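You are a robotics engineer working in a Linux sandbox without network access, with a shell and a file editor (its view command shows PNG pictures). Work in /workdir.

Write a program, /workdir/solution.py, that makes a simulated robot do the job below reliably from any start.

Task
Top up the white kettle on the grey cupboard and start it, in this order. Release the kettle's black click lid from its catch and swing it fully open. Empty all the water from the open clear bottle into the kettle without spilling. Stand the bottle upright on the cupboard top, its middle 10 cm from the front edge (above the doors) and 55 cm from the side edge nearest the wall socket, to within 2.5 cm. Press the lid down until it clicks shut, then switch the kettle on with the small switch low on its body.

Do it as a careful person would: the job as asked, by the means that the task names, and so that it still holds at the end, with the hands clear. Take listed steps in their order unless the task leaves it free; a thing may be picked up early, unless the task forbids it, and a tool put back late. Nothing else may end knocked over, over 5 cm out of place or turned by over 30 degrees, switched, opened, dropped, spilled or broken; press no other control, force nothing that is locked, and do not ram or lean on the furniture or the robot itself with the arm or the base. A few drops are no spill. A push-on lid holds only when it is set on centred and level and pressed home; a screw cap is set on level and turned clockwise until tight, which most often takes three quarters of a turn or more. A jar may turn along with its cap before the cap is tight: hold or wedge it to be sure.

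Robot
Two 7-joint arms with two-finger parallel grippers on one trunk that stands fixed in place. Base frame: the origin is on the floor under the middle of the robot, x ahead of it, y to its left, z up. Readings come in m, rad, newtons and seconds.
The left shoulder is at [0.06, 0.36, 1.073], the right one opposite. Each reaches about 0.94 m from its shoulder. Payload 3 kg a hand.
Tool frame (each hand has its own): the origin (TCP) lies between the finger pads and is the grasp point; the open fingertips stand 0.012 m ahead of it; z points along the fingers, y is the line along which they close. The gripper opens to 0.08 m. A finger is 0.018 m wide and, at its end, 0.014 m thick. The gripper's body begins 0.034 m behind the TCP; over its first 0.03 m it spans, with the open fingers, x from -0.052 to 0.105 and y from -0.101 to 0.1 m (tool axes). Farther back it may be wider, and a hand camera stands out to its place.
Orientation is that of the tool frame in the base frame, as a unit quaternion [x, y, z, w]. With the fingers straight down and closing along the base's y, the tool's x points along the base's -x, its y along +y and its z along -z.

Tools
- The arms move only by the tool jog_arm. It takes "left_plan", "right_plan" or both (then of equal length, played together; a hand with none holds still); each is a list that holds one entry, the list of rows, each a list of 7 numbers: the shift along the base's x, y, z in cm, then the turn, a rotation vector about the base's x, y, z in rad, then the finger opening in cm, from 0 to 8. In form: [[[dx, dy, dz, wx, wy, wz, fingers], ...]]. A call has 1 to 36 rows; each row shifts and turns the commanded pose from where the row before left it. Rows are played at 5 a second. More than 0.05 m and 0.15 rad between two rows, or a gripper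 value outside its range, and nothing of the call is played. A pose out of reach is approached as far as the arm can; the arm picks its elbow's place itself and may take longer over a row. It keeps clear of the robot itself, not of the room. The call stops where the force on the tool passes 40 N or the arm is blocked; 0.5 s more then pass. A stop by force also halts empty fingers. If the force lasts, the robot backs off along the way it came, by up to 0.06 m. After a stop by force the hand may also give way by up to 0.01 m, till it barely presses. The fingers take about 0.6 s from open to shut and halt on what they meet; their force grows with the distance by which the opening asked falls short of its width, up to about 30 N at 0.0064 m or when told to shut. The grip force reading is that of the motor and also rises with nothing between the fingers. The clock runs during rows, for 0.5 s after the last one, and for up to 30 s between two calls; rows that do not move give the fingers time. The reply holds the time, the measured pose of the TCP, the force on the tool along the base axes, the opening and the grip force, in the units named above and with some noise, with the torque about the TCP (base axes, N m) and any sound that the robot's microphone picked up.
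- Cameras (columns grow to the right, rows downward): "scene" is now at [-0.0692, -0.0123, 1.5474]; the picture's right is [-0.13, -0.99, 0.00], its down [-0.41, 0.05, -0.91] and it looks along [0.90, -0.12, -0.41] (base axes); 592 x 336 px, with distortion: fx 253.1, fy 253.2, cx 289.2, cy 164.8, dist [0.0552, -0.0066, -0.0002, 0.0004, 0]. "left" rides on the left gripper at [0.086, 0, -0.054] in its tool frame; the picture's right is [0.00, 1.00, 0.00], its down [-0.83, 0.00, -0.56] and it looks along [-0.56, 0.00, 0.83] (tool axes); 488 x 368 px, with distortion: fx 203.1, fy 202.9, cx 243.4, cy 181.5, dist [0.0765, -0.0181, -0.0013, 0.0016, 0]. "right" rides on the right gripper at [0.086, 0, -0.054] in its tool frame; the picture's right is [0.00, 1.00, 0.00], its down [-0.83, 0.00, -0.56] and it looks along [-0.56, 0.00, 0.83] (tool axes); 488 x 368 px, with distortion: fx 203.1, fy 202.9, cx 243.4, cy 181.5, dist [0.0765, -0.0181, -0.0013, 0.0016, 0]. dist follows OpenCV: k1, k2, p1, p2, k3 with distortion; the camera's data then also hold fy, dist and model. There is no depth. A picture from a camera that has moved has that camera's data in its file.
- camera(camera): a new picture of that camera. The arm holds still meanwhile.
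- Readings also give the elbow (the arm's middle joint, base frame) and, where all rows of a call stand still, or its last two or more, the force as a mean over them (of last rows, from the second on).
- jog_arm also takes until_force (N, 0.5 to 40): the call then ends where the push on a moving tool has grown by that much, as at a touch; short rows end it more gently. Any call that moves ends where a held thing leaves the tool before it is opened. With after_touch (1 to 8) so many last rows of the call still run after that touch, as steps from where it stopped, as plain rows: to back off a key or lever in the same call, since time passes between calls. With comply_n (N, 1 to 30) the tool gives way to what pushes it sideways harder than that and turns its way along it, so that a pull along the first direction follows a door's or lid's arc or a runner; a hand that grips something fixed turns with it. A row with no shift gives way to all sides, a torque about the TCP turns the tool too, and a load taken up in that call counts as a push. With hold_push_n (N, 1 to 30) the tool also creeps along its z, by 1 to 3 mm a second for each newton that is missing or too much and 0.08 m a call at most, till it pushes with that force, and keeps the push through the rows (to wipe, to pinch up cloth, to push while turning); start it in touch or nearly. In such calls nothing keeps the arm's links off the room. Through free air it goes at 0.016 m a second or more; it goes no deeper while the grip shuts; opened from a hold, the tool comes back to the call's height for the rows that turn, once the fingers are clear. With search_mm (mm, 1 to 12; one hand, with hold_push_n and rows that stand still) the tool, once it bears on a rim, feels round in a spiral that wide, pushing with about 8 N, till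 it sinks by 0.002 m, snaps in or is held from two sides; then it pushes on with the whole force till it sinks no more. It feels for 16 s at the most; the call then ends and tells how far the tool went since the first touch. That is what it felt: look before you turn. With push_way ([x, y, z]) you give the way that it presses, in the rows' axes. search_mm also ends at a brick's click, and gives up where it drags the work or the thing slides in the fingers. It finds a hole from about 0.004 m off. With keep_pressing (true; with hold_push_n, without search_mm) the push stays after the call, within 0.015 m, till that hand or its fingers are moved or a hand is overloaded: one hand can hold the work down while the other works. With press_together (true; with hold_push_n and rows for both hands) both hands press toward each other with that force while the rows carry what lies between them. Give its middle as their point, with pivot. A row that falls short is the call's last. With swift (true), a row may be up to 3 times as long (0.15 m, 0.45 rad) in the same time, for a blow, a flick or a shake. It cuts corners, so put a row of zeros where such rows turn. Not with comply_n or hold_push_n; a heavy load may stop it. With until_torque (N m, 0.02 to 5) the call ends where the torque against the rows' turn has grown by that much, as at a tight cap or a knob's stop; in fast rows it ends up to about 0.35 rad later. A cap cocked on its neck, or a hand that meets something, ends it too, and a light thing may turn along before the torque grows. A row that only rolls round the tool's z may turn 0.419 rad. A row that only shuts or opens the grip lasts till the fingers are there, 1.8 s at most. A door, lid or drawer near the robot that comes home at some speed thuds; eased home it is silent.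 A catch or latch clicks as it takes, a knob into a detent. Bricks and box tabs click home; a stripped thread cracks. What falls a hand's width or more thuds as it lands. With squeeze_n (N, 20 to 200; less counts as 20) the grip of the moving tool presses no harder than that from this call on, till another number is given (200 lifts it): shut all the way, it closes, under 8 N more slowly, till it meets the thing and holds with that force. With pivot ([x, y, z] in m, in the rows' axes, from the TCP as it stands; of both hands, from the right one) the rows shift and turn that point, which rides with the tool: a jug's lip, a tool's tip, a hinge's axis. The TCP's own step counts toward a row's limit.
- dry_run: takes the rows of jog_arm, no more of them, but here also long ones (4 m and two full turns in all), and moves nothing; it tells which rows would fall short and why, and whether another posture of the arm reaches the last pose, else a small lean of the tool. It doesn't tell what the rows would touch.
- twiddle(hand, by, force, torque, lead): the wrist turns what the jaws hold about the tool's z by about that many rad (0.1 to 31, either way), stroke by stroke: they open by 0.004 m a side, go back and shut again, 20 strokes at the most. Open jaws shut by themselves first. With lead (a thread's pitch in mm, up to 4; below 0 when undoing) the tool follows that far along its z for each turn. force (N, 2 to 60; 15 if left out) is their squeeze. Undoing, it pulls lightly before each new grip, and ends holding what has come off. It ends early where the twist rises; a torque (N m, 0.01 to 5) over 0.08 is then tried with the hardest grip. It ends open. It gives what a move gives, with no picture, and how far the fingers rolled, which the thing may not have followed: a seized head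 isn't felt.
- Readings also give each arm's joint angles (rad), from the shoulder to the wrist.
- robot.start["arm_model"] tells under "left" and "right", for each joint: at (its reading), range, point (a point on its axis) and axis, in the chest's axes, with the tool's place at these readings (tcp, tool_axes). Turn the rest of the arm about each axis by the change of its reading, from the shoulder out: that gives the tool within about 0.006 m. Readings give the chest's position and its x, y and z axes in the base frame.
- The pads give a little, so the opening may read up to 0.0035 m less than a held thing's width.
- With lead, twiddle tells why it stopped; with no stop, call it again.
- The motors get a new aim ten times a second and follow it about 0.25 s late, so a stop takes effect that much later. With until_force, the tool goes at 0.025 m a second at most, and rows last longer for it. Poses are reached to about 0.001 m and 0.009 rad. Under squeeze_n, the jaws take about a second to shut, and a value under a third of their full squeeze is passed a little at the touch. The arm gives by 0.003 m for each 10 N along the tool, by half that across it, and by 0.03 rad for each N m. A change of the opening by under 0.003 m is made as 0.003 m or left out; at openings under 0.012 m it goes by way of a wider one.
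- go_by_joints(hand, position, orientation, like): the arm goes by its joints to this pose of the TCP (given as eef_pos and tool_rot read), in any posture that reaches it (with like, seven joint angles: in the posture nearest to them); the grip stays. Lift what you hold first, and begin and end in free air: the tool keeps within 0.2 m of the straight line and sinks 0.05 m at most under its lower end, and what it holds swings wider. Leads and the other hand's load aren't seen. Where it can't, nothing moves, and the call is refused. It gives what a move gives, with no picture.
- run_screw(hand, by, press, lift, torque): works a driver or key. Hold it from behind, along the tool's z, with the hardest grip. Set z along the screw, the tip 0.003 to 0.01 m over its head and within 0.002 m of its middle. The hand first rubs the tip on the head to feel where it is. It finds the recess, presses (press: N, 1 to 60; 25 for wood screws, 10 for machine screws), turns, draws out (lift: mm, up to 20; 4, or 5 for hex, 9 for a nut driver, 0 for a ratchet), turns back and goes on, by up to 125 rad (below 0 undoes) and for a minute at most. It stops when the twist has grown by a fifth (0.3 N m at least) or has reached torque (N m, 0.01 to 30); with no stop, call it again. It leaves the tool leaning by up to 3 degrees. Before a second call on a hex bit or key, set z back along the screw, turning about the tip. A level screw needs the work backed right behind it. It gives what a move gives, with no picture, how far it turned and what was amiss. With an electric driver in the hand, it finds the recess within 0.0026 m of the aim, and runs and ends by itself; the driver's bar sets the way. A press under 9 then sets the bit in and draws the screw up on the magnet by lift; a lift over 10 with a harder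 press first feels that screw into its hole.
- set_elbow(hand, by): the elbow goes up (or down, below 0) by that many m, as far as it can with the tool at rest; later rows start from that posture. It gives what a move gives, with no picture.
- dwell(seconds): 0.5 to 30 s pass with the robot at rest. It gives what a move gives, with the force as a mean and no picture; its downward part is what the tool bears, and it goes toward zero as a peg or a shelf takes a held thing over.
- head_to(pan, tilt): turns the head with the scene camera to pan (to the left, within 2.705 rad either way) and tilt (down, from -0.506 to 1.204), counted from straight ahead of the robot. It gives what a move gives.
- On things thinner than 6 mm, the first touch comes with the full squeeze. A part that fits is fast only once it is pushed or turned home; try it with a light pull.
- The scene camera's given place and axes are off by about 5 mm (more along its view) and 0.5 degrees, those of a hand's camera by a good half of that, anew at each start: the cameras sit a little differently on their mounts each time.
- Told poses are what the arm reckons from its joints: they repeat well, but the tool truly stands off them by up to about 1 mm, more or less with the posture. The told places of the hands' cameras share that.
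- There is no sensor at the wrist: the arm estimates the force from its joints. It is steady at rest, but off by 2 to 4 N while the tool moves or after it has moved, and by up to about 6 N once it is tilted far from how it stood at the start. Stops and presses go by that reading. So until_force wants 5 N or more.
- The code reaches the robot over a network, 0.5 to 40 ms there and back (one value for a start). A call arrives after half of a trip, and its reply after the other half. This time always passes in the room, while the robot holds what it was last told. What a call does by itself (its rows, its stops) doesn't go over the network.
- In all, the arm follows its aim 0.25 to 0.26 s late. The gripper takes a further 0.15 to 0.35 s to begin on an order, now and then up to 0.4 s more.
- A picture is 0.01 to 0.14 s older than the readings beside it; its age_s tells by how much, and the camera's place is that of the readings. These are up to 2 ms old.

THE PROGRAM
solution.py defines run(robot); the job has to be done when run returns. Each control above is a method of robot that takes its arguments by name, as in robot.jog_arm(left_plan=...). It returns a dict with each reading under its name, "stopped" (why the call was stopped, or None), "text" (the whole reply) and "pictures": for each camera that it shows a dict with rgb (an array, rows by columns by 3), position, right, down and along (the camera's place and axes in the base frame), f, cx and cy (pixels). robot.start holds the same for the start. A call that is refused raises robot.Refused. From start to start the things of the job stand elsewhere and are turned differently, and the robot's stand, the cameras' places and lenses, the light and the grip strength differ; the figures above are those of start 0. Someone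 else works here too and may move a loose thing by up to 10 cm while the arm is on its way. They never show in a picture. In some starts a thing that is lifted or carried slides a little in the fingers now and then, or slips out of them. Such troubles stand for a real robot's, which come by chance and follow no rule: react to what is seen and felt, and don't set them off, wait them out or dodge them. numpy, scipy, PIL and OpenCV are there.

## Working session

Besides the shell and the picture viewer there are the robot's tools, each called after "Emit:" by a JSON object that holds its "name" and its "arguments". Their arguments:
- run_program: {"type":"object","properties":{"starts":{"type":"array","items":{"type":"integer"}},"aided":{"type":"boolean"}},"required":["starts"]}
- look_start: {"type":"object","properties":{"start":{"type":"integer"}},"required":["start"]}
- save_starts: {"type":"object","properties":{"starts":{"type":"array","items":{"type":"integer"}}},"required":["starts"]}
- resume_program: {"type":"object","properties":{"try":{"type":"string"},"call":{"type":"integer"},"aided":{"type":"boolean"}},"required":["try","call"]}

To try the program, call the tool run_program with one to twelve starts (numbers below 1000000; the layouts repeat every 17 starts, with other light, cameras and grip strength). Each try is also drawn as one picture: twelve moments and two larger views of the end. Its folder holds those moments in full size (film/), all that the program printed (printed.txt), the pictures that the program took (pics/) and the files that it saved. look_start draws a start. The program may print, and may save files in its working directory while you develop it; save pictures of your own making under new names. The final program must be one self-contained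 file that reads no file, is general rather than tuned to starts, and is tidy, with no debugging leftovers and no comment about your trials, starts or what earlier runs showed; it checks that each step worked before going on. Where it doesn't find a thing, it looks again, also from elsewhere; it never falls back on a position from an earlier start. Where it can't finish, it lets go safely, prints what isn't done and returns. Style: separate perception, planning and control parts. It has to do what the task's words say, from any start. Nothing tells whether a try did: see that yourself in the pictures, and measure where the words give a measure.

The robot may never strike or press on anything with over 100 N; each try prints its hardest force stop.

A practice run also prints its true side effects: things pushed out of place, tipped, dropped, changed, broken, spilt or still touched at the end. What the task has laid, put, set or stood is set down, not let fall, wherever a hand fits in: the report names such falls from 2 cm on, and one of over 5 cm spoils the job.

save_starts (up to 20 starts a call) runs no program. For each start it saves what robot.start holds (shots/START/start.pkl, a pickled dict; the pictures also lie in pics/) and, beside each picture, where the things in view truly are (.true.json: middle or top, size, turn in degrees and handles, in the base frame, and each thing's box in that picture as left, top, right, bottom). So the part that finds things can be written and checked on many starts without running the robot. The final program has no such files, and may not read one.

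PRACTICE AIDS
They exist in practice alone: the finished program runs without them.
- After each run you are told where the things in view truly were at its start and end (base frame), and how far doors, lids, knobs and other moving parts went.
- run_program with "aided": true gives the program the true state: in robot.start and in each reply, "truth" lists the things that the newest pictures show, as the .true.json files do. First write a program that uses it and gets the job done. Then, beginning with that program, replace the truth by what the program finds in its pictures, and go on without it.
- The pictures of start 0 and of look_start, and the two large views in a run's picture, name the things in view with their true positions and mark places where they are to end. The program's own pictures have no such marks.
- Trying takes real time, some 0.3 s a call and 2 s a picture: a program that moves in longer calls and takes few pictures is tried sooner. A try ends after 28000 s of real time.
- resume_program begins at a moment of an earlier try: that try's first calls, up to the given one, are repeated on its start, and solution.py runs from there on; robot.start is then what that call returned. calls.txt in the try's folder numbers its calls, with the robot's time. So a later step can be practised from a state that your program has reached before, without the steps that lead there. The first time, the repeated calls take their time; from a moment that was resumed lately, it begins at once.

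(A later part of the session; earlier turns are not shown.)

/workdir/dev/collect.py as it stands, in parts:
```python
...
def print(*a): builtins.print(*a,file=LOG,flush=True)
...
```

```bash
cd /workdir; ls runs | tail -20; ls runs/027_start205; cat runs/027_start205/printed.txt; tail -25 runs/027_start205/calls.txt
```

```text
026_start777001
026_start90210
026_start999331
027_start200
027_start201
027_start202
027_start203
027_start204
027_start205
027_start206
027_start207
027_start208
028_start209
028_start210
028_start211
028_start212
028_start213
028_start214
028_start215
028_start216
calls.txt
film
film.png
pics
printed.txt
solution.py
Stopped: stopped in row 10 (left hand): the held thing left the tool; the commanded pose is now the measured one. Not done: stand the bottle at its place; shut the lid; switch the kettle on.
The hands stay where they are: stopped in row 10 (left hand): the force on the tool passed its limit at 53 N (the readings are from after the stop); the commanded pose is now the measured one.
46 66.6 s camera
47 72.3 s jog_arm
48 72.4 s camera
49 72.5 s camera
50 78.1 s jog_arm
51 78.1 s camera
52 78.2 s camera
53 83.0 s jog_arm
54 83.0 s camera
55 83.1 s camera
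56 87.9 s jog_arm
57 88.0 s camera
58 88.1 s camera
59 92.7 s jog_arm
60 92.7 s camera
61 92.8 s camera
62 97.5 s jog_arm
63 97.6 s camera
64 97.6 s camera
65 102.3 s jog_arm
66 104.8 s dwell
67 107.3 s dwell
68 114.5 s jog_arm
69 116.9 s jog_arm
70 119.4 s jog_arm
```

```bash
cd /workdir; cat dev/p3.py
```

```text
# ======================================================================================
# Control
# ======================================================================================

ATTEMPTS = 4
ROWS_PER_CALL = 36
VIEW_SHIFTS = ((0, 0, 0), (-0.02, 0.06, 0.06), (-0.04, -0.04, 0.04), (0.02, -0.08, 0.08))


class Failure(Exception):
    """Something that the job needs could not be seen or done."""


class Hand:
    """One arm with its gripper and its camera. Moves are made with the fingers at opening."""

    def __init__(self, robot, side):
        self.robot, self.side = robot, side
        self.opening = FULL_OPENING
        self.mount_error, self.mount_met = np.eye(4), 0.3
        self.clicks = 0  # heard while this hand worked
        self.read(robot.start)

    def read(self, reply):
        rotation = Rotation.from_quat(reply[f"{self.side}_tool_rot"]).as_matrix()
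        self.pose = pose(reply[f"{self.side}_eef_pos"], rotation)
        self.force, self.width = reply[f"{self.side}_force"], reply[f"{self.side}_width"]
        self.stopped = reply["stopped"]
        self.clicks += sum(line.count("click") for line in reply["text"].splitlines()
                           if line.startswith("heard"))

    def look(self):
        """A new picture. While the fingers are open they also serve to calibrate the camera."""
        data = self.robot.camera(camera=self.side)["pictures"][self.side]
        if self.opening == FULL_OPENING and self.mount_met < 0.92:
            mount_error, met = measure_mount(data, self.width)
            if met > self.mount_met:
                self.mount_error, self.mount_met = mount_error, met
        return Picture(data, self.width, self.mount_error)

    def jog(self, steps, **options):
        rows = [np.r_[100 * shift, rotation, 100 * self.opening].tolist() for shift, rotation in steps]
        for first in range(0, len(rows), ROWS_PER_CALL):
            plan = {f"{self.side}_plan": [rows[first:first + ROWS_PER_CALL]]}
            self.read(self.robot.jog_arm(**plan, **options))
            if self.stopped:
                break

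    def move(self, *way, step=0.04, swing=0.12, within=0.015):
        """Go through these poses in free air and come to rest at the last."""
        self.jog(steps_along([self.pose, *way, way[-1], way[-1]], step, swing))
        shift, rotation = gap(self.pose, way[-1])
        if self.stopped or np.linalg.norm(shift) > within or np.linalg.norm(rotation) > 8 * within:
            raise Failure(self.stopped or f"the {self.side} hand fell short of its aim")

    def take_posture(self, joints, tool):
        """Bring the arm into a posture like this, with the tool at or near this pose."""
        orientation = Rotation.from_matrix(tool[:3, :3]).as_quat().tolist()
        for shift in VIEW_SHIFTS:
            try:
                self.read(self.robot.go_by_joints(hand=self.side, position=(tool[:3, 3] + shift).tolist(),
                                                  orientation=orientation, like=joints))
            except self.robot.Refused:
                continue
            if not self.stopped:
                return
        raise Failure(f"the {self.side} arm found no way into its posture")

    def guide(self, way, force):
        """Follow the way with something in the fingers, yielding sideways beyond this force."""
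        self.jog(steps_along([self.pose, *way], 0.01, 0.12), comply_n=force)

    def push(self, way, force):
        """Go slowly along the way till it is resisted with this force; whether it was."""
        self.jog(steps_along([self.pose, *way], 0.0025, 0.02), until_force=force)
        return bool(self.stopped)

    def push_down(self, depth, force):
        return self.push([shifted(self.pose, -depth * UP)], force)

    def set_fingers(self, opening, **options):
        self.opening = opening
        self.jog([(np.zeros(3), np.zeros(3))], **options)

    def holds(self, width):
        return self.opening == 0 and -0.012 < self.width - width < 0.005

    def weight(self, seconds):
        """The downward force on the tool, as a mean over a rest."""
        self.read(self.robot.dwell(seconds=seconds))
        return -self.force[2]


class Job:
    """The steps of the task, and what is known of the things in it."""

    def __init__(self, robot):
        self.robot = robot
        self.left, self.right = Hand(robot, "left"), Hand(robot, "right")
        self.kettle = None
        self.top = None      # a frame on the cupboard top, midway between its front and back
        self.goal = None     # where the bottle's foot is to end
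        self.clutter = None  # points near the goal where other things lie
        self.bottle = None   # where its foot stands, or last stood
        self.held = None     # its pose in the left tool frame while it is gripped

    # ---- Looking ---------------------------------------------------------------------

    def search_kettle(self):
        """Find the kettle with all cameras, and measure it from close above."""
        self.right.opening = FULL_OPENING
        if self.kettle:
            self.right.move(*drawn_clear(self.right.pose, self.kettle))
        for pan, aside in ((0.0, 0.0), (-0.35, -0.12), (0.35, 0.05)):
            self.right.move(search_view(aside))
            self.right.take_posture(RIGHT_POSTURE, search_view(aside))
            self.robot.head_to(pan=pan, tilt=0.65)
            scene = Picture(self.robot.camera(camera="scene")["pictures"]["scene"])
            rough = find_kettle([scene, self.left.look(), self.right.look()],
                                self.kettle.lid_angle if self.kettle else 0.0)
            if rough:
                self.right.move(kettle_view(rough))
                kettle = track_kettle(self.right.look(), rough, 0.01)
                if kettle:
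                    self.kettle = kettle
                    return
        raise Failure("the kettle was not found")

    def sees_kettle(self):
        """Measure the kettle anew from where the right hand is; False if it isn't where it was."""
        kettle = track_kettle(self.right.look(), self.kettle, 0.003)
        self.kettle = kettle or self.kettle
        return bool(kettle)

    def survey(self):
        """Find the kettle, and the bottle's goal from the cupboard's edges."""
        self.search_kettle()
        self.left.take_posture(LEFT_POSTURE, top_view(self.kettle))
        for shift in VIEW_SHIFTS:
            self.left.move(shifted(top_view(self.kettle), shift))
            self.right.move(shifted(kettle_view(self.kettle), shift))
            front = find_front_edge(self.left.look(), self.kettle)
            corner = None if front is None else find_side_edge(self.right.look(), front, self.kettle)
            if corner:
                frame, inward = corner
                self.top = frame @ pose((TOP_DEPTH / 2, inward * GOAL_FROM_SIDE, 0))
                self.goal = apply(frame, (GOAL_FROM_FRONT, inward * GOAL_FROM_SIDE, 0))
                return
        raise Failure("the cupboard's edges were not found")

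    def search_bottle(self):
        """Find the standing bottle from above, with the cameras of both hands."""
        for shift in VIEW_SHIFTS:
            self.left.move(shifted(top_view(self.kettle), np.multiply(shift, (1, 2, 1))))
            pictures = [self.left.look(), self.right.look()]
            foot = find_standing_bottle(pictures, self.top, TOP_DEPTH - BOTTLE_RADIUS, 0.7)
            if foot is not None:
                self.bottle, self.clutter = foot, find_clutter(pictures[0], self.goal, foot)
                return
        raise Failure("no standing bottle was found")

    def holds_bottle(self):
        return self.left.holds(2 * BOTTLE_RADIUS)

    def measure_slide(self):
        """See how the bottle sits in the left hand; returns how far it has slid upward."""
        if not self.holds_bottle():
            self.held = None
            raise Failure("the bottle has left the fingers")
        home = self.right.pose
        for shift in VIEW_SHIFTS:
            if any(shift):
                self.right.move(shifted(home, shift))
            slide = find_slide(self.right.look(), self.left.pose @ BOTTLE_IN_HAND)
            if slide is not None:
                if any(shift):
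                    self.right.move(home)
                self.held = BOTTLE_IN_HAND @ pose(slide * UP)
                return slide
        raise Failure("the bottle was not seen in the hand")

    # ---- The lid ---------------------------------------------------------------------

    def take_knob(self):
        for _ in range(ATTEMPTS):
            grip = knob_grip(self.kettle)
            self.right.opening = FULL_OPENING
            self.right.move(*way_round_lid(self.right.pose, backed(grip, 0.06)))
            if not self.sees_kettle() or np.linalg.norm(gap(grip, knob_grip(self.kettle))[0]) > 0.012:
                self.search_kettle()
                continue
            self.right.opening = 0.05
            self.right.move(knob_grip(self.kettle), step=0.02)
            self.right.set_fingers(0, squeeze_n=25)
            if self.right.holds(KNOB_WIDTH):
                return
            self.leave_knob()
        raise Failure("the lid's knob could not be gripped")

    def leave_knob(self):
        """Let go of the knob and see how the lid stays."""
        self.right.set_fingers(0.05)
        self.right.move(backed(self.right.pose, 0.06), step=0.02)
        if not self.sees_kettle():
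            self.search_kettle()

    def lid_is_open(self):
        return self.kettle.lid_angle > LID_OPEN - 4

    def open_lid(self):
        """Pull the lid out of its catch by the knob and swing it against its stop."""
        for _ in range(ATTEMPTS):
            if self.lid_is_open():
                break
            self.take_knob()
            self.right.guide(lid_swing(self.kettle, self.right.pose, LID_OPEN - 2 - self.kettle.lid_angle), 4)
            self.right.push(lid_swing(self.kettle, self.right.pose, 6), 5)
            self.leave_knob()
        if not self.lid_is_open():
            raise Failure("the lid did not stay open")
        self.right.opening = FULL_OPENING
        self.right.move(*way_round_lid(self.right.pose, pour_view(self.kettle)))

    def close_lid(self):
        """Swing the lid down by the knob and press it into its catch."""
        self.search_kettle()
        for force in (14, 16, 18):
            self.take_knob()
            clicks = self.right.clicks
            if self.kettle.lid_angle > 10:
                self.right.guide(lid_swing(self.kettle, self.right.pose, 8 - self.kettle.lid_angle), 4)
            pressed = self.right.push_down(0.025, force)
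            self.leave_knob()
            caught = self.right.clicks > clicks or (pressed and force == 18)  # once home, it is silent
            if caught and self.kettle.lid_angle < 3:
                return
        raise Failure("the lid did not click shut")

    # ---- Taking and standing the bottle ----------------------------------------------

    def reach_bottle(self):
        """Bring the open fingers round the bottle; False if it no longer stands there."""
        for distance, rise in ((0.16, 0.1), (0.1, 0.055), (0.05, 0.04)):
            self.left.move(backed(bottle_grip(self.bottle), distance, rise))
            foot = find_standing_bottle([self.left.look()], pose(self.bottle), 0.1, 0.1)
            if foot is None or np.linalg.norm(foot - self.bottle) > 0.02:
                return False
            self.bottle = foot
        grip = bottle_grip(self.bottle)
        self.left.move(backed(grip, 0.05, 0.04), grip, step=0.02)
        return True

    def lift_bottle(self):
        """Grip the thin bottle lightly and lift it; False if it doesn't come along."""
        self.left.set_fingers(0, squeeze_n=20)
        if not self.holds_bottle():
            return False
        self.held = BOTTLE_IN_HAND
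        self.left.move(shifted(self.left.pose, 0.03 * UP), step=0.01)
        if self.measure_slide() < -0.015:
            self.lower_bottle()
            return False
        self.carry_bottle()
        return self.holds_bottle()

    def pick_up_bottle(self):
        for _ in range(2 * ATTEMPTS):
            self.search_bottle()
            if self.reach_bottle():
                if self.lift_bottle():
                    return
                self.release_bottle()
            self.withdraw_left()
        raise Failure("the bottle could not be picked up")

    def foot_height(self):
        return (self.left.pose @ self.held)[2, 3] - self.goal[2]

    def carry_bottle(self, *way):
        """Lift the upright bottle above the other things, then go along the way."""
        rise = max(0, CARRY_HEIGHT - self.foot_height())
        self.left.move(shifted(self.left.pose, rise * UP), *way, step=0.025)

    def lower_bottle(self):
        """Lower the bottle till it is felt and seen to stand on the top."""
        for force in (6, 6, 8, 10):
            touched = self.left.push_down(self.foot_height() + 0.012, force)
            self.measure_slide()
            if touched and self.foot_height() < 0.006:
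                return
        raise Failure("the bottle did not come down on the top")

    def release_bottle(self):
        """Open the fingers little by little, so that the light bottle stays put."""
        for opening in self.left.width + np.array([0.0035, 0.0065, 0.01]):
            self.left.set_fingers(min(opening, FULL_OPENING))
        self.left.set_fingers(FULL_OPENING)
        self.held = None

    def withdraw_left(self):
        self.left.move(backed(self.left.pose, 0.06), backed(self.left.pose, 0.11, 0.03), step=0.02)

    def stand_bottle(self, spot):
        self.carry_bottle(*(bottle_grip(spot + height * UP, self.held) for height in (CARRY_HEIGHT, 0.06)))
        if self.holds_bottle():
            self.lower_bottle()
        self.release_bottle()
        self.withdraw_left()

    def place_bottle(self):
        for tolerance in (0.013, 0.013, 0.016, 0.02):
            if self.held is None:
                self.pick_up_bottle()
            self.stand_bottle(free_spot(self.goal, self.clutter))
            self.search_bottle()
            if np.linalg.norm(self.bottle - self.goal) < tolerance:
                return
        raise Failure("the bottle does not stand at its place")

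    # ---- Pouring ---------------------------------------------------------------------

    def sees_open_kettle(self):
        return self.sees_kettle() and self.lid_is_open()

    def pour(self):
        """Tip the bottle slowly till it is empty; False if the open kettle isn't where it was."""
        if not self.sees_open_kettle():
            return False
        self.carry_bottle(way_to_kettle(self.kettle, self.held)[0])
        if not self.sees_open_kettle():
            return False
        self.left.move(*way_to_kettle(self.kettle, self.held), step=0.02, swing=0.05)
        for start, end in zip(POUR_STAGES, POUR_STAGES[1:]):
            self.measure_slide()
            if not self.sees_open_kettle():
                return False
            way = pour_way(self.kettle, self.held, start, end, 1.25 if end < 60 else 0.625)
            self.left.move(*way, step=0.005, within=0.008)
        weight = self.left.weight(2)
        for _ in range(2 * ATTEMPTS):
            before, weight = weight, self.left.weight(2)
            if before - weight < 0.15:
                return True
        raise Failure("the water did not stop running")

    def tip_back(self):
        """Turn a tilted bottle upright again, away from the kettle."""
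        tilt = np.degrees(np.arccos(np.clip((self.left.pose @ self.held)[2, 2], -1, 1)))
        if tilt > 10:
            way = pour_way(self.kettle, self.held, tilt, POUR_STAGES[0], 5)
            self.left.move(*way, *way_to_kettle(self.kettle, self.held)[::-1], step=0.03, swing=0.1)

    def empty_bottle(self):
        for _ in range(ATTEMPTS):
            self.pick_up_bottle()
            emptied = self.pour()
            self.tip_back()
            if emptied:
                return
            self.stand_bottle(self.bottle)
            self.left.move(top_view(self.kettle))
            self.search_kettle()
            self.open_lid()
        raise Failure("the open kettle was not seen under the bottle")

    # ---- The switch ------------------------------------------------------------------

    def switch_on(self):
        """Press the paddle down with shut fingers till it clicks and its lamp shines."""
        for force in (6, 8, 10, 12):
            self.right.opening = 0
            self.right.move(over_switch(self.kettle, 0.21, 0.06), over_switch(self.kettle, 0.06, 0.04))
            if not self.sees_kettle():
                self.search_kettle()
                continue
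            self.right.move(over_switch(self.kettle, 0.012), step=0.02)
            self.right.push_down(0.032, force)
            self.right.move(over_switch(self.kettle, 0.015), over_switch(self.kettle, 0.06, 0.04), step=0.02)
            lit = lamp_lit(self.right.look(), self.kettle)
            self.right.move(over_switch(self.kettle, 0.21, 0.12))
            if lit:
                return
        raise Failure("the kettle's lamp did not come on")

    # ---- Giving up -------------------------------------------------------------------

    def let_go(self):
        """Stand the bottle back where it was taken from, and draw both hands clear."""
        if self.held is not None:
            self.tip_back()
            self.stand_bottle(self.bottle)
        for hand in (self.right, self.left):
            hand.set_fingers(FULL_OPENING)
            if self.kettle:
                hand.move(*drawn_clear(hand.pose, self.kettle), step=0.02, within=0.1)


def run(robot):
    job = Job(robot)
    steps = [("find the kettle and the cupboard", job.survey),
             ("open the lid", job.open_lid),
             ("empty the bottle into the kettle", job.empty_bottle),
             ("stand the bottle at its place", job.place_bottle),
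             ("shut the lid", job.close_lid),
             ("switch the kettle on", job.switch_on)]
    for done, (_, step) in enumerate(steps):
        try:
            step()
        except (Failure, robot.Refused) as reason:
            print(f"Stopped: {reason}. Not done: {'; '.join(name for name, _ in steps[done:])}.")
            try:
                job.let_go()
            except (Failure, robot.Refused) as obstacle:
                print(f"The hands stay where they are: {obstacle}.")
            return
    print("Done: the kettle is topped up, shut and switched on, and the bottle stands at its place.")
```

```bash
cd /workdir; cat dev/p2.py; cat dev/wrap.py; cat dev/inject.py; cat dev/build.sh
```

```text
# ======================================================================================
# Planning
# ======================================================================================

GOAL_FROM_FRONT, GOAL_FROM_SIDE = 0.10, 0.55
LEFT_SHOULDER = np.array([0.06, 0.36, 1.073])
LEFT_POSTURE = [0.44, -0.35, 0.15, 2.45, -1.96, 0.93, -0.9]  # leaves the wrist room to pour
RIGHT_POSTURE = [0.07, -0.31, 0.15, 1.53, 0.05, 1.92, 0.23]  # keeps the elbow above the top
CARRY_HEIGHT = 0.12  # of the bottle's foot above the top
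POUR_HEADING = 8.0
POUR_STAGES = (25, 55, 65, 75, 85, 95, 105, 115, 125)  # tilts at which the pour is checked


def aim(heading, pitch, roll=0.0):
    """A tool orientation with the fingers pitched down. At roll 0 the camera is on top."""
    level = np.array([[0.0, 0, 1], [0, -1, 0], [1, 0, 0]])
    return turn(UP, heading) @ turn((0, 1, 0), pitch) @ level @ turn(UP, roll)


BOTTLE_IN_HAND = pose((-0.08, 0, 0.003), aim(0, 0).T)


def shifted(tool, shift):
    return pose(shift) @ tool


def backed(tool, distance, rise=0.0):
    """The tool drawn back along its fingers and raised."""
    return pose(rise * UP) @ tool @ pose((0, 0, -distance))


def drawn_clear(tool, kettle):
    """The tool drawn back along its fingers, then lifted above everything on the top."""
    back = backed(tool, 0.06)
    return [back, backed(back, 0.04, max(0, kettle.rim[2] + 0.15 - back[2, 3]))]


def gap(start, end):
    """The shift and the rotation vector (rad) from one pose to another."""
    return end[:3, 3] - start[:3, 3], Rotation.from_matrix(end[:3, :3] @ start[:3, :3].T).as_rotvec()


def steps_along(way, longest, widest):
    """Cut a way through poses into shifts and turns (rad) no greater than these."""
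    steps = []
    for start, end in zip(way, way[1:]):
        shift, rotation = gap(start, end)
        count = 1 + int(max(np.linalg.norm(shift) / longest, np.linalg.norm(rotation) / widest))
        steps += [(shift / count, rotation / count)] * count
    return steps


# ---- Where to look from --------------------------------------------------------------

def viewpoint(camera_position, rotation):
    return pose(camera_position - rotation @ CAMERA_MOUNT[:3, 3], rotation)


def search_view(aside):
    """The right hand high up, looking over the space before the robot."""
    return pose((0.45, aside - 0.25, 1.4), aim(0, 90, 180))


def kettle_view(kettle):
    return viewpoint(kettle.rim + (-0.22, -0.03, 0.15), aim(8, 70, 180))


def pour_view(kettle):
    """The right hand out of the left one's way, seeing the kettle and the top beside it."""
    return viewpoint(kettle.rim + (-0.25, -0.13, 0.15), aim(42, 58, 180))


def top_view(kettle):
    """The left hand looking down on the top beside the kettle and on its front edge."""
    return viewpoint(kettle.foot + (-0.28, 0.35, 0.48), aim(8, 18))


# ---- The lid and the switch ----------------------------------------------------------

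def knob_grip(kettle):
    return kettle.lid_frame(kettle.lid_angle) @ pose(KNOB, aim(-110, 52, 180))


def way_round_lid(tool, target):
    """From one pose near the lid to another, passing it on the robot's side."""
    return [shifted(end, (-0.06, 0, 0.025)) for end in (tool, target)] + [target]


def lid_swing(kettle, tool, by):
    """The way of a tool that holds the knob while the lid opens by this angle."""
    hinge, axis = apply(kettle.frame, HINGE), kettle.frame[:3, :3] @ HINGE_AXIS
    return [about(hinge, axis, angle) @ tool for angle in np.linspace(0, by, 2 + int(abs(by) / 4))[1:]]


def over_switch(kettle, rise, away=0.0):
    """Shut fingers above the switch paddle, and that far farther out from the body."""
    tip = polar(SWITCH_RADIUS + away, SWITCH_BEARING, SWITCH_HEIGHT + 0.015 + rise)
    return kettle.frame @ pose(tip, aim(SWITCH_BEARING - 180, 60, 180))


# ---- The bottle ----------------------------------------------------------------------

def bottle_grip(foot, held=BOTTLE_IN_HAND):
    """The level tool round an upright bottle, at a heading that suits the left arm."""
    return pose(foot, turn(UP, bearing(foot - LEFT_SHOULDER) + 29)) @ np.linalg.inv(held)


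def free_spot(goal, clutter):
    """The place within a few millimetres of the goal that is clearest of other things."""
    spots = goal + np.vstack([np.zeros(3), circles((0.004, 0), (0.008, 0), count=16)])
    distances = np.linalg.norm(spots[:, None] - clutter, axis=2)
    overlap = (BOTTLE_RADIUS + 0.004 - distances).clip(0).sum(axis=1)
    return spots[np.argmin(overlap + 2 * np.linalg.norm(spots - goal, axis=1))]


def load_points(held):
    """Points all over the hand and the bottle in it, in the tool frame."""
    heights = np.linspace(0, BOTTLE_HEIGHT, 28)
    radii = np.interp(heights, *np.transpose(BOTTLE_PROFILE)[::-1])
    return np.vstack([apply(held, circles(*zip(radii, heights), count=16)), HAND])


def pour_pose(kettle, held, tilt):
    """The tool with the bottle's lip over the kettle's opening, as low as clears the rim."""
    rotation = aim(POUR_HEADING, 0, tilt)
    lip = apply(held, (0, 0, BOTTLE_HEIGHT)) + (0, MOUTH_RADIUS, 0)
    short_of_middle = polar(np.interp(tilt, (80, 115), (0.028, 0.018)), POUR_HEADING + 90)
    tool = pose(kettle.rim + short_of_middle - rotation @ lip, rotation)
    points = local(kettle.frame, apply(tool, load_points(held)))
    rim_radius = np.interp(np.abs(bearing(points)), (0, 40), (0.081, 0.066))
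    beside = (np.hypot(points[:, 0], points[:, 1]) - rim_radius - 0.012).clip(0)
    return shifted(tool, UP * max(0.022, np.max(RIM_HEIGHT + 0.015 - points[:, 2] - 8 * beside)))


def pour_way(kettle, held, start, end, step):
    """The way from one tilt to another, in steps of about this angle."""
    tilts = np.linspace(start, end, 2 + int(abs(end - start) / step))[1:]
    return [pour_pose(kettle, held, tilt) for tilt in tilts]


def way_to_kettle(kettle, held):
    """From upright beside the kettle to the first tilt above it."""
    first = pour_pose(kettle, held, POUR_STAGES[0])
    upright = pose(first[:3, 3] + (-0.04, 0.1, -0.03), aim(POUR_HEADING, 0))
    return [upright, shifted(first, (-0.01, 0.06, 0)), first]


# ---- dev logging
import sys, time
LOG = open('log.txt', 'w')
np.set_printoptions(precision=4, suppress=True, linewidth=200)
def log(*a): print(*a, file=LOG, flush=True)
def caller():
    f, names = sys._getframe(2), []
    while f and len(names) < 4:
        if f.f_code.co_name not in ('jog', 'move', 'w', 'read', 'run', '_run', '__init__'): names.append(f.f_code.co_name)
        if f.f_code.co_name in ('run',): break
        f = f.f_back
    return '<'.join(names[:3])
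_read = Hand.read
def read(self, l):
    _read(self, l); h = self.side
    log(caller(), 't', l['t'], h[0], l[h+'_eef_pos'], 'F', l[h+'_force'], 'w', l[h+'_width'], l[h+'_grip_force'], 'q', np.round(l[h+'_joint angles'], 1).tolist(), (l['stopped'] or '')[:40], 'CLICK' if 'click' in ''.join(x for x in l['text'].splitlines() if x.startswith('heard')) else '')
Hand.read = read
_move = Hand.move
def move(self, *way, **k):
    try: _move(self, *way, **k)
    finally:
        d, w = gap(self.pose, way[-1])
        if np.linalg.norm(d) > 0.003 or np.linalg.norm(w) > 0.02: log('      ARRIVAL %.1f mm %.3f' % (np.linalg.norm(d)*1e3, np.linalg.norm(w)))
Hand.move = move
MET = []
_fit = fit_outlines
def fit_outlines(*a):
    r = _fit(*a); MET.append(round(float(r[1]), 2)); return r
def spy(name, show):
    f = globals()[name]
    def w(*a, **k):
        MET.clear(); t = time.process_time(); r = f(*a, **k)
        log('   *', name, None if r is None else show(r), 'met', max(MET, default=''), '%.1fs' % (time.process_time() - t)); return r
    globals()[name] = w
for n in ('find_kettle', 'track_kettle'): spy(n, lambda k: k.values)
spy('measure_mount', lambda r: r[0][:3, 3]); spy('find_front_edge', lambda f: (f[:3, 3], bearing(f[:3, 0])))
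spy('find_side_edge', lambda r: (r[0][:3, 3], r[1])); spy('find_clutter', len)
for n in ('find_standing_bottle', 'find_slide', 'lamp_lit', 'free_spot'): spy(n, lambda r: np.round(r * 1.0, 4))
_survey = Job.survey
def survey(self): _survey(self); log('   * GOAL', self.goal)
Job.survey = survey


# ---- dev fault injection
N = dict(slide=0)
_fs = find_slide
def find_slide(*a):
    N['slide'] += 1
    r = _fs(*a)
    if N['slide'] in (2, 3, 4, 9, 10, 11, 12):
        log('   ! unseen'); return None
    return r
#!/bin/sh
cd /workdir && cat dev/p1.py dev/p1b.py dev/p2.py dev/p3.py $@ > solution.py && python -c "import ast;ast.parse(open('solution.py').read())" && wc -l solution.py
```

View /workdir/runs/027_start205/film.png

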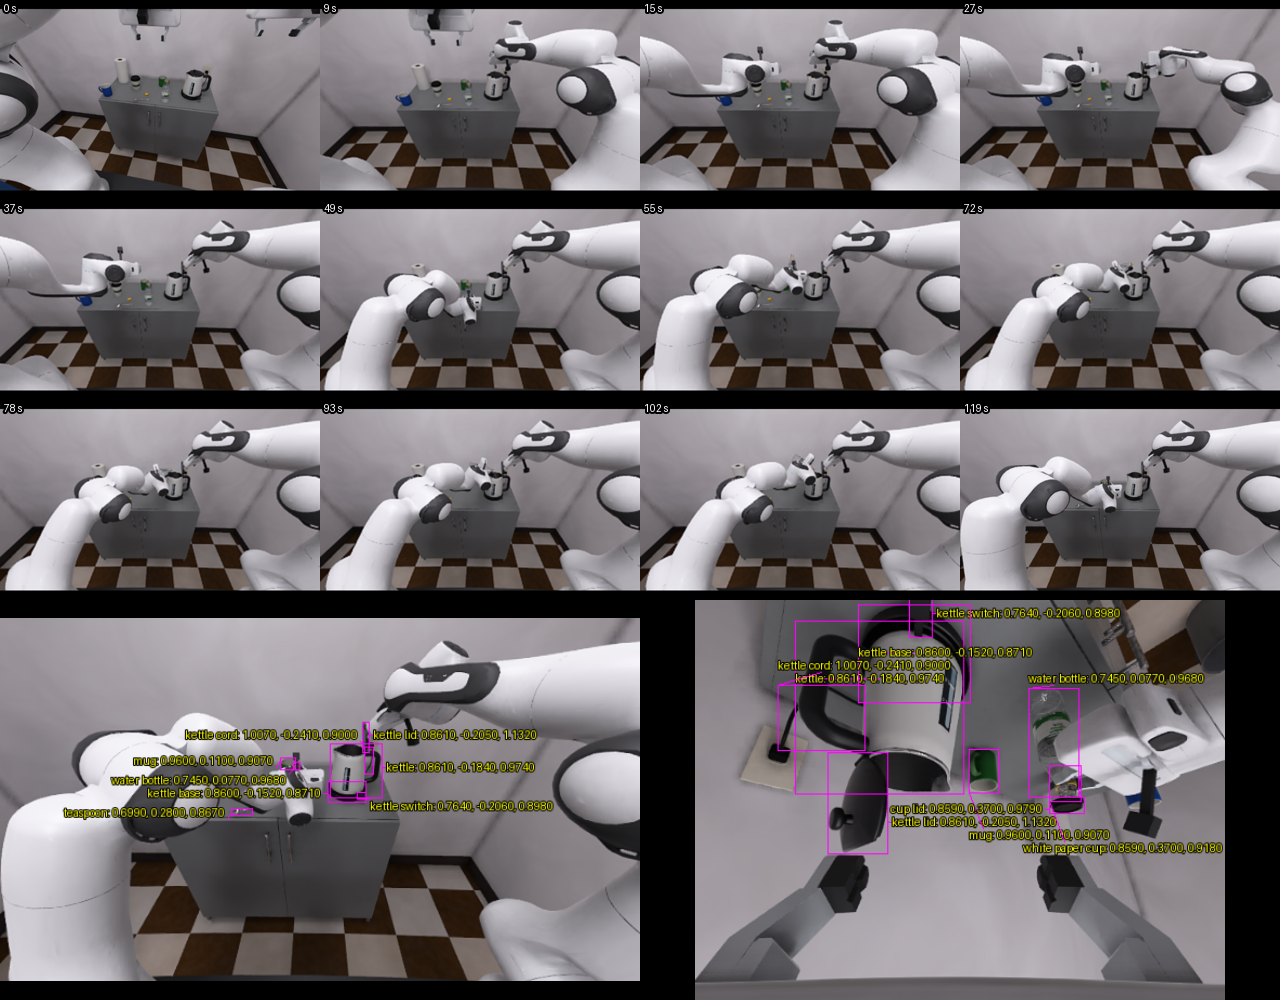

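```bash
cd /workdir; ls runs/027_start205/film runs/027_start205/pics; head -46 runs/027_start205/calls.txt
```

```text
runs/027_start205/film:
00_0s.png
01_9s.png
02_15s.png
03_27s.png
04_37s.png
05_49s.png
06_55s.png
07_72s.png
08_78s.png
09_93s.png
10_102s.png
11_119s.png

runs/027_start205/pics:
000_left.json
000_left.png
000_right.json
000_right.png
000_scene.json
000_scene.png
004_scene.json
004_scene.png
005_left.json
005_left.png
006_right.json
006_right.png
009_right.json
009_right.png
014_left.json
014_left.png
015_right.json
015_right.png
017_right.json
017_right.png
026_right.json
026_right.png
030_left.json
030_left.png
031_right.json
031_right.png
033_left.json
033_left.png
036_left.json
036_left.png
038_left.json
038_left.png
043_right.json
043_right.png
045_right.json
045_right.png
048_right.json
048_right.png
050_right.json
050_right.png
051_right.json
051_right.png
054_right.json
054_right.png
055_right.json
055_right.png
058_right.json
058_right.png
059_right.json
059_right.png
062_right.json
062_right.png
063_right.json
063_right.png
065_right.json
065_right.png
066_right.json
066_right.png
069_right.json
069_right.png
070_right.json
070_right.png
073_right.json
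073_right.png
074_right.json
074_right.png
076_right.json
076_right.png
077_right.json
077_right.png
1 1.3 s jog_arm
2 2.1 s go_by_joints
3 3.3 s head_to
4 3.3 s camera
5 3.4 s camera
6 3.6 s camera
7 8.6 s jog_arm
8 8.7 s camera
9 12.4 s go_by_joints
10 13.6 s jog_arm
11 14.7 s jog_arm
12 14.8 s camera
13 15.8 s camera
14 18.6 s jog_arm
15 18.6 s camera
16 20.7 s jog_arm
17 22.4 s jog_arm
18 27.1 s jog_arm
19 28.9 s jog_arm
20 30.0 s jog_arm
21 31.8 s jog_arm
22 31.8 s camera
23 37.0 s jog_arm
24 38.1 s jog_arm
25 38.2 s camera
26 38.2 s camera
27 41.5 s jog_arm
28 41.6 s camera
29 43.1 s jog_arm
30 43.2 s camera
31 44.6 s jog_arm
32 44.6 s camera
33 46.6 s jog_arm
34 48.8 s jog_arm
35 50.6 s jog_arm
36 50.6 s camera
37 52.4 s jog_arm
38 52.4 s camera
39 55.0 s jog_arm
40 55.0 s camera
41 59.2 s jog_arm
42 59.2 s camera
43 59.3 s camera
44 66.5 s jog_arm
45 66.5 s camera
46 66.6 s camera
```

```bash
cd /workdir
cat > solution.py <<'EOF'
import numpy as np
def run(robot):
    s = robot.start
    print(s['text'])
    print([t for t in s.get('truth', []) if 'bottle' in str(t)])
    r = robot.camera(camera='right'); print([t for t in r.get('truth', []) if 'bottle' in str(t)])
    r = robot.camera(camera='left'); print([t for t in r.get('truth', []) if 'bottle' in str(t)])
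    r = robot.dwell(seconds=1); print(r['text'])
EOF
```

```text
(no output)
```

Emit:
{"name": "resume_program", "arguments": {"try": "027_start205", "call": 68, "aided": true}}

```text
start 205: the program ran to its end; ended at 116 s after 3 calls; force stops 0; side effects: water is still touched; picture: runs/029_start205/film.png
truly, at the start (base frame, m): kettle lid middle [0.861, -0.155, 1.075], turned to -0.0 degrees (shut 0.0, open 82.0); water bottle middle [0.73, 0.073, 0.966], turned -39.0 degrees; kettle middle [0.86, -0.183, 0.974], turned -90.0 degrees; drinks cupboard top top [0.877, 0.15, 0.86], turned -90.0 degrees; kettle switch middle [0.763, -0.207, 0.898], turned to 0.0 degrees (shut 0.0, open 14.0)
truly, at the end (base frame, m): kettle lid middle [0.861, -0.205, 1.132], turned to 81.8 degrees (shut 0.0, open 82.0); water bottle middle [0.808, 0.04, 1.153], turned -37.0 degrees; kettle middle [0.861, -0.184, 0.974], turned -91.0 degrees; drinks cupboard top top [0.877, 0.15, 0.86], turned -90.0 degrees; kettle switch middle [0.764, -0.206, 0.898], turned to 0.0 degrees (shut 0.0, open 14.0); mug middle [0.96, 0.11, 0.907], turned -110.0 degrees; kettle base middle [0.86, -0.152, 0.871], turned -90.0 degrees; lid middle [0.779, 0.25, 0.866], turned 90.0 degrees; cup lid middle [0.859, 0.37, 0.979], turned -90.0 degrees; teaspoon middle [0.699, 0.28, 0.867], turned 110.0 degrees; white paper cup middle [0.859, 0.37, 0.918], turned -90.0 degrees; kettle cord middle [1.007, -0.241, 0.9]
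truly, parts that move: kettle lid turns from 0 (shut) to 82 (open) degrees: -0 at the start, -0 to 82 on the way, 81.8 at the end; kettle switch turns from 0 (shut) to 14 (open) degrees: 0 at the start, 0 to 0 on the way, 0 at the end
t: 114.5
left_eef_pos: [0.8042, 0.0399, 1.1304]
left_tool_rot: [0.704, 0.048, 0.707, -0.05]
left_force: [-1.0, 0.3, 0.0]
left_mean force: [-1.14, -0.64, -0.24]
left_torque: [-0.02, -0.41, -0.27]
left_width: 0.0595
left_grip_force: 15.3
left_joint angles: [0.627, 0.522, -0.168, 1.562, -2.126, 0.747, -0.771]
left_elbow: [0.2531, 0.2379, 1.3059]
right_eef_pos: [0.6861, -0.2135, 1.2218]
right_tool_rot: [-0.343, 0.898, 0.098, 0.257]
right_force: [0.0, 0.8, 0.1]
right_mean force: [-0.05, 0.65, -0.03]
right_torque: [-0.1, -0.21, 0.13]
right_width: 0.08
right_grip_force: 0.1
right_joint angles: [-1.576, 0.065, 1.778, 1.868, 0.293, 0.822, -0.691]
right_elbow: [0.141, -0.3638, 1.389]
left joints allow a turn about the tool's z of: [2.967, -2.967]
chest position: [-0.0001, 0.0, 1.0729]
chest axes: [[1.0, 0.0, 0.0], [0.0, 1.0, 0.0], [0.0, 0.0, 1.0]]
head pan, tilt: [0.002, 0.651]
[{'name': 'water bottle', 'centre': [0.808, 0.04, 1.153], 'size': [0.064, 0.064, 0.213], 'yaw': -37.0, 'tilt': 0, 'foot_top_z': [1.047, 1.26]}]
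[{'name': 'water bottle', 'centre': [0.808, 0.04, 1.153], 'size': [0.064, 0.064, 0.213], 'yaw': -37.0, 'tilt': 0, 'foot_top_z': [1.047, 1.26]}]
[{'name': 'water bottle', 'centre': [0.808, 0.04, 1.153], 'size': [0.064, 0.064, 0.213], 'yaw': -37.0, 'tilt': 0, 'foot_top_z': [1.047, 1.26]}]
t: 116.1
left_eef_pos: [0.8042, 0.0399, 1.1305]
left_tool_rot: [0.704, 0.048, 0.707, -0.05]
left_force: [-1.0, 0.3, 0.0]
left_mean force: [-1.01, 0.32, 0.04]
left_torque: [-0.02, -0.4, -0.26]
left_width: 0.0595
left_grip_force: 15.4
left_joint angles: [0.627, 0.522, -0.168, 1.562, -2.126, 0.747, -0.773]
left_elbow: [0.2531, 0.2379, 1.3059]
right_eef_pos: [0.6861, -0.2136, 1.2218]
right_tool_rot: [-0.343, 0.898, 0.098, 0.257]
right_force: [-0.1, 0.7, 0.2]
right_mean force: [-0.01, 0.74, 0.09]
right_torque: [-0.12, -0.18, 0.11]
right_width: 0.08
right_grip_force: 0.0
right_joint angles: [-1.576, 0.065, 1.778, 1.868, 0.293, 0.822, -0.691]
right_elbow: [0.141, -0.3638, 1.389]
chest position: [-0.0001, 0.0, 1.0729]
chest axes: [[1.0, 0.0, 0.0], [0.0, 1.0, 0.0], [0.0, 0.0, 1.0]]
head pan, tilt: [0.002, 0.651]
```

Emit:
{"name": "resume_program", "arguments": {"try": "027_start205", "call": 69, "aided": true}}

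```text
start 205: the program ran to its end; ended at 119 s after 3 calls; force stops 0; side effects: water is still touched; picture: runs/030_start205/film.png
truly, at the start (base frame, m): kettle lid middle [0.861, -0.155, 1.075], turned to -0.0 degrees (shut 0.0, open 82.0); water bottle middle [0.73, 0.073, 0.966], turned -39.0 degrees; kettle middle [0.86, -0.183, 0.974], turned -90.0 degrees; drinks cupboard top top [0.877, 0.15, 0.86], turned -90.0 degrees; kettle switch middle [0.763, -0.207, 0.898], turned to 0.0 degrees (shut 0.0, open 14.0)
truly, at the end (base frame, m): kettle lid middle [0.861, -0.205, 1.132], turned to 81.8 degrees (shut 0.0, open 82.0); water bottle middle [0.763, 0.201, 1.026], turned -29.0 degrees; kettle middle [0.861, -0.184, 0.974], turned -91.0 degrees; drinks cupboard top top [0.877, 0.15, 0.86], turned -90.0 degrees; kettle switch middle [0.764, -0.206, 0.898], turned to 0.0 degrees (shut 0.0, open 14.0); lid middle [0.779, 0.25, 0.866], turned 90.0 degrees; teaspoon middle [0.699, 0.28, 0.867], turned 110.0 degrees; cup lid middle [0.859, 0.37, 0.979], turned -90.0 degrees; white paper cup middle [0.859, 0.37, 0.918], turned -90.0 degrees; mug middle [0.96, 0.11, 0.907], turned -110.0 degrees; kettle base middle [0.86, -0.152, 0.871], turned -90.0 degrees; mug middle [0.722, 0.613, 0.907], turned 90.0 degrees; kitchen roll middle [0.99, 0.55, 0.975], turned 90.0 degrees
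truly, parts that move: kettle lid turns from 0 (shut) to 82 (open) degrees: -0 at the start, -0 to 81.8 on the way, 81.8 at the end; kettle switch turns from 0 (shut) to 14 (open) degrees: 0 at the start, 0 to 0 on the way, 0 at the end
t: 117.8
left_eef_pos: [0.7598, 0.1995, 1.003]
left_tool_rot: [0.7, 0.101, 0.7, -0.101]
left_force: [-0.3, 0.2, 0.3]
left_mean force: [-0.69, 0.16, -0.23]
left_torque: [-0.1, -0.32, -0.29]
left_width: 0.0595
left_grip_force: 15.3
left_joint angles: [0.572, 0.463, -0.237, 1.979, -2.327, 0.965, -0.41]
left_elbow: [0.2501, 0.2609, 1.3199]
right_eef_pos: [0.6861, -0.2137, 1.2217]
right_tool_rot: [-0.343, 0.898, 0.098, 0.257]
right_force: [-1.7, 1.3, -2.3]
right_mean force: [-1.52, 1.06, -2.31]
right_torque: [-0.09, -0.41, -0.01]
right_width: 0.08
right_grip_force: 0.1
right_joint angles: [-1.574, 0.065, 1.778, 1.868, 0.291, 0.822, -0.691]
right_elbow: [0.141, -0.3638, 1.389]
left joints allow a turn about the tool's z of: [5.061, -2.618]
chest position: [-0.0, 0.0, 1.0729]
chest axes: [[1.0, 0.0, -0.0001], [0.0, 1.0, 0.0], [0.0001, 0.0, 1.0]]
head pan, tilt: [0.002, 0.651]
[{'name': 'water bottle', 'centre': [0.763, 0.201, 1.026], 'size': [0.064, 0.064, 0.213], 'yaw': -29.0, 'tilt': 0, 'foot_top_z': [0.919, 1.132]}]
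[{'name': 'water bottle', 'centre': [0.763, 0.201, 1.026], 'size': [0.064, 0.064, 0.213], 'yaw': -29.0, 'tilt': 0, 'foot_top_z': [0.919, 1.132]}]
[{'name': 'water bottle', 'centre': [0.763, 0.201, 1.026], 'size': [0.064, 0.064, 0.213], 'yaw': -29.0, 'tilt': 0, 'foot_top_z': [0.919, 1.132]}]
t: 119.5
left_eef_pos: [0.7597, 0.1995, 1.0031]
left_tool_rot: [0.7, 0.101, 0.7, -0.101]
left_force: [-0.3, 0.2, 0.3]
left_mean force: [-0.35, 0.25, 0.29]
left_torque: [-0.11, -0.33, -0.29]
left_width: 0.0595
left_grip_force: 15.2
left_joint angles: [0.572, 0.463, -0.237, 1.979, -2.327, 0.965, -0.41]
left_elbow: [0.2491, 0.261, 1.3199]
right_eef_pos: [0.6861, -0.2137, 1.2218]
right_tool_rot: [-0.343, 0.898, 0.098, 0.257]
right_force: [-1.8, 1.2, -2.4]
right_mean force: [-1.82, 1.32, -2.29]
right_torque: [-0.07, -0.43, 0.0]
right_width: 0.08
right_grip_force: 0.2
right_joint angles: [-1.574, 0.065, 1.778, 1.868, 0.291, 0.822, -0.691]
right_elbow: [0.141, -0.3638, 1.389]
chest position: [-0.0001, 0.0, 1.0729]
chest axes: [[1.0, 0.0, 0.0], [0.0, 1.0, 0.0], [0.0, 0.0, 1.0]]
head pan, tilt: [0.002, 0.651]
```

```bash
cd /workdir; cp dev/final_v4.py solution.py; ls -t runs | head -3
```

```text
030_start205
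029_start205
028_start209
```

```bash
cd /workdir; python -c "
from PIL import Image
a=Image.open('runs/027_start205/film.png'); print(a.size)
b=a.crop((980,650,1230,880)).resize((1000,920),Image.LANCZOS); b.save('/tmp/e205.png')
c=Image.open('runs/027_start205/film/11_119s.png'); print(c.size)
"; cat runs/030_start205/calls.txt | tail -8; ls runs/030_start205 runs/030_start205/film
```

```text
(1280, 1000)
(640, 400)
65 102.3 s jog_arm
66 104.8 s dwell
67 107.3 s dwell
68 114.5 s jog_arm
69 117.8 s jog_arm
70 117.9 s camera
71 117.9 s camera
72 119.5 s dwell
runs/030_start205:
calls.txt
film
film.png
pics
printed.txt
solution.py

runs/030_start205/film:
00_107s.png
01_107s.png
02_107s.png
03_114s.png
04_114s.png
05_114s.png
06_114s.png
07_114s.png
08_114s.png
09_119s.png
10_119s.png
11_119s.png
```

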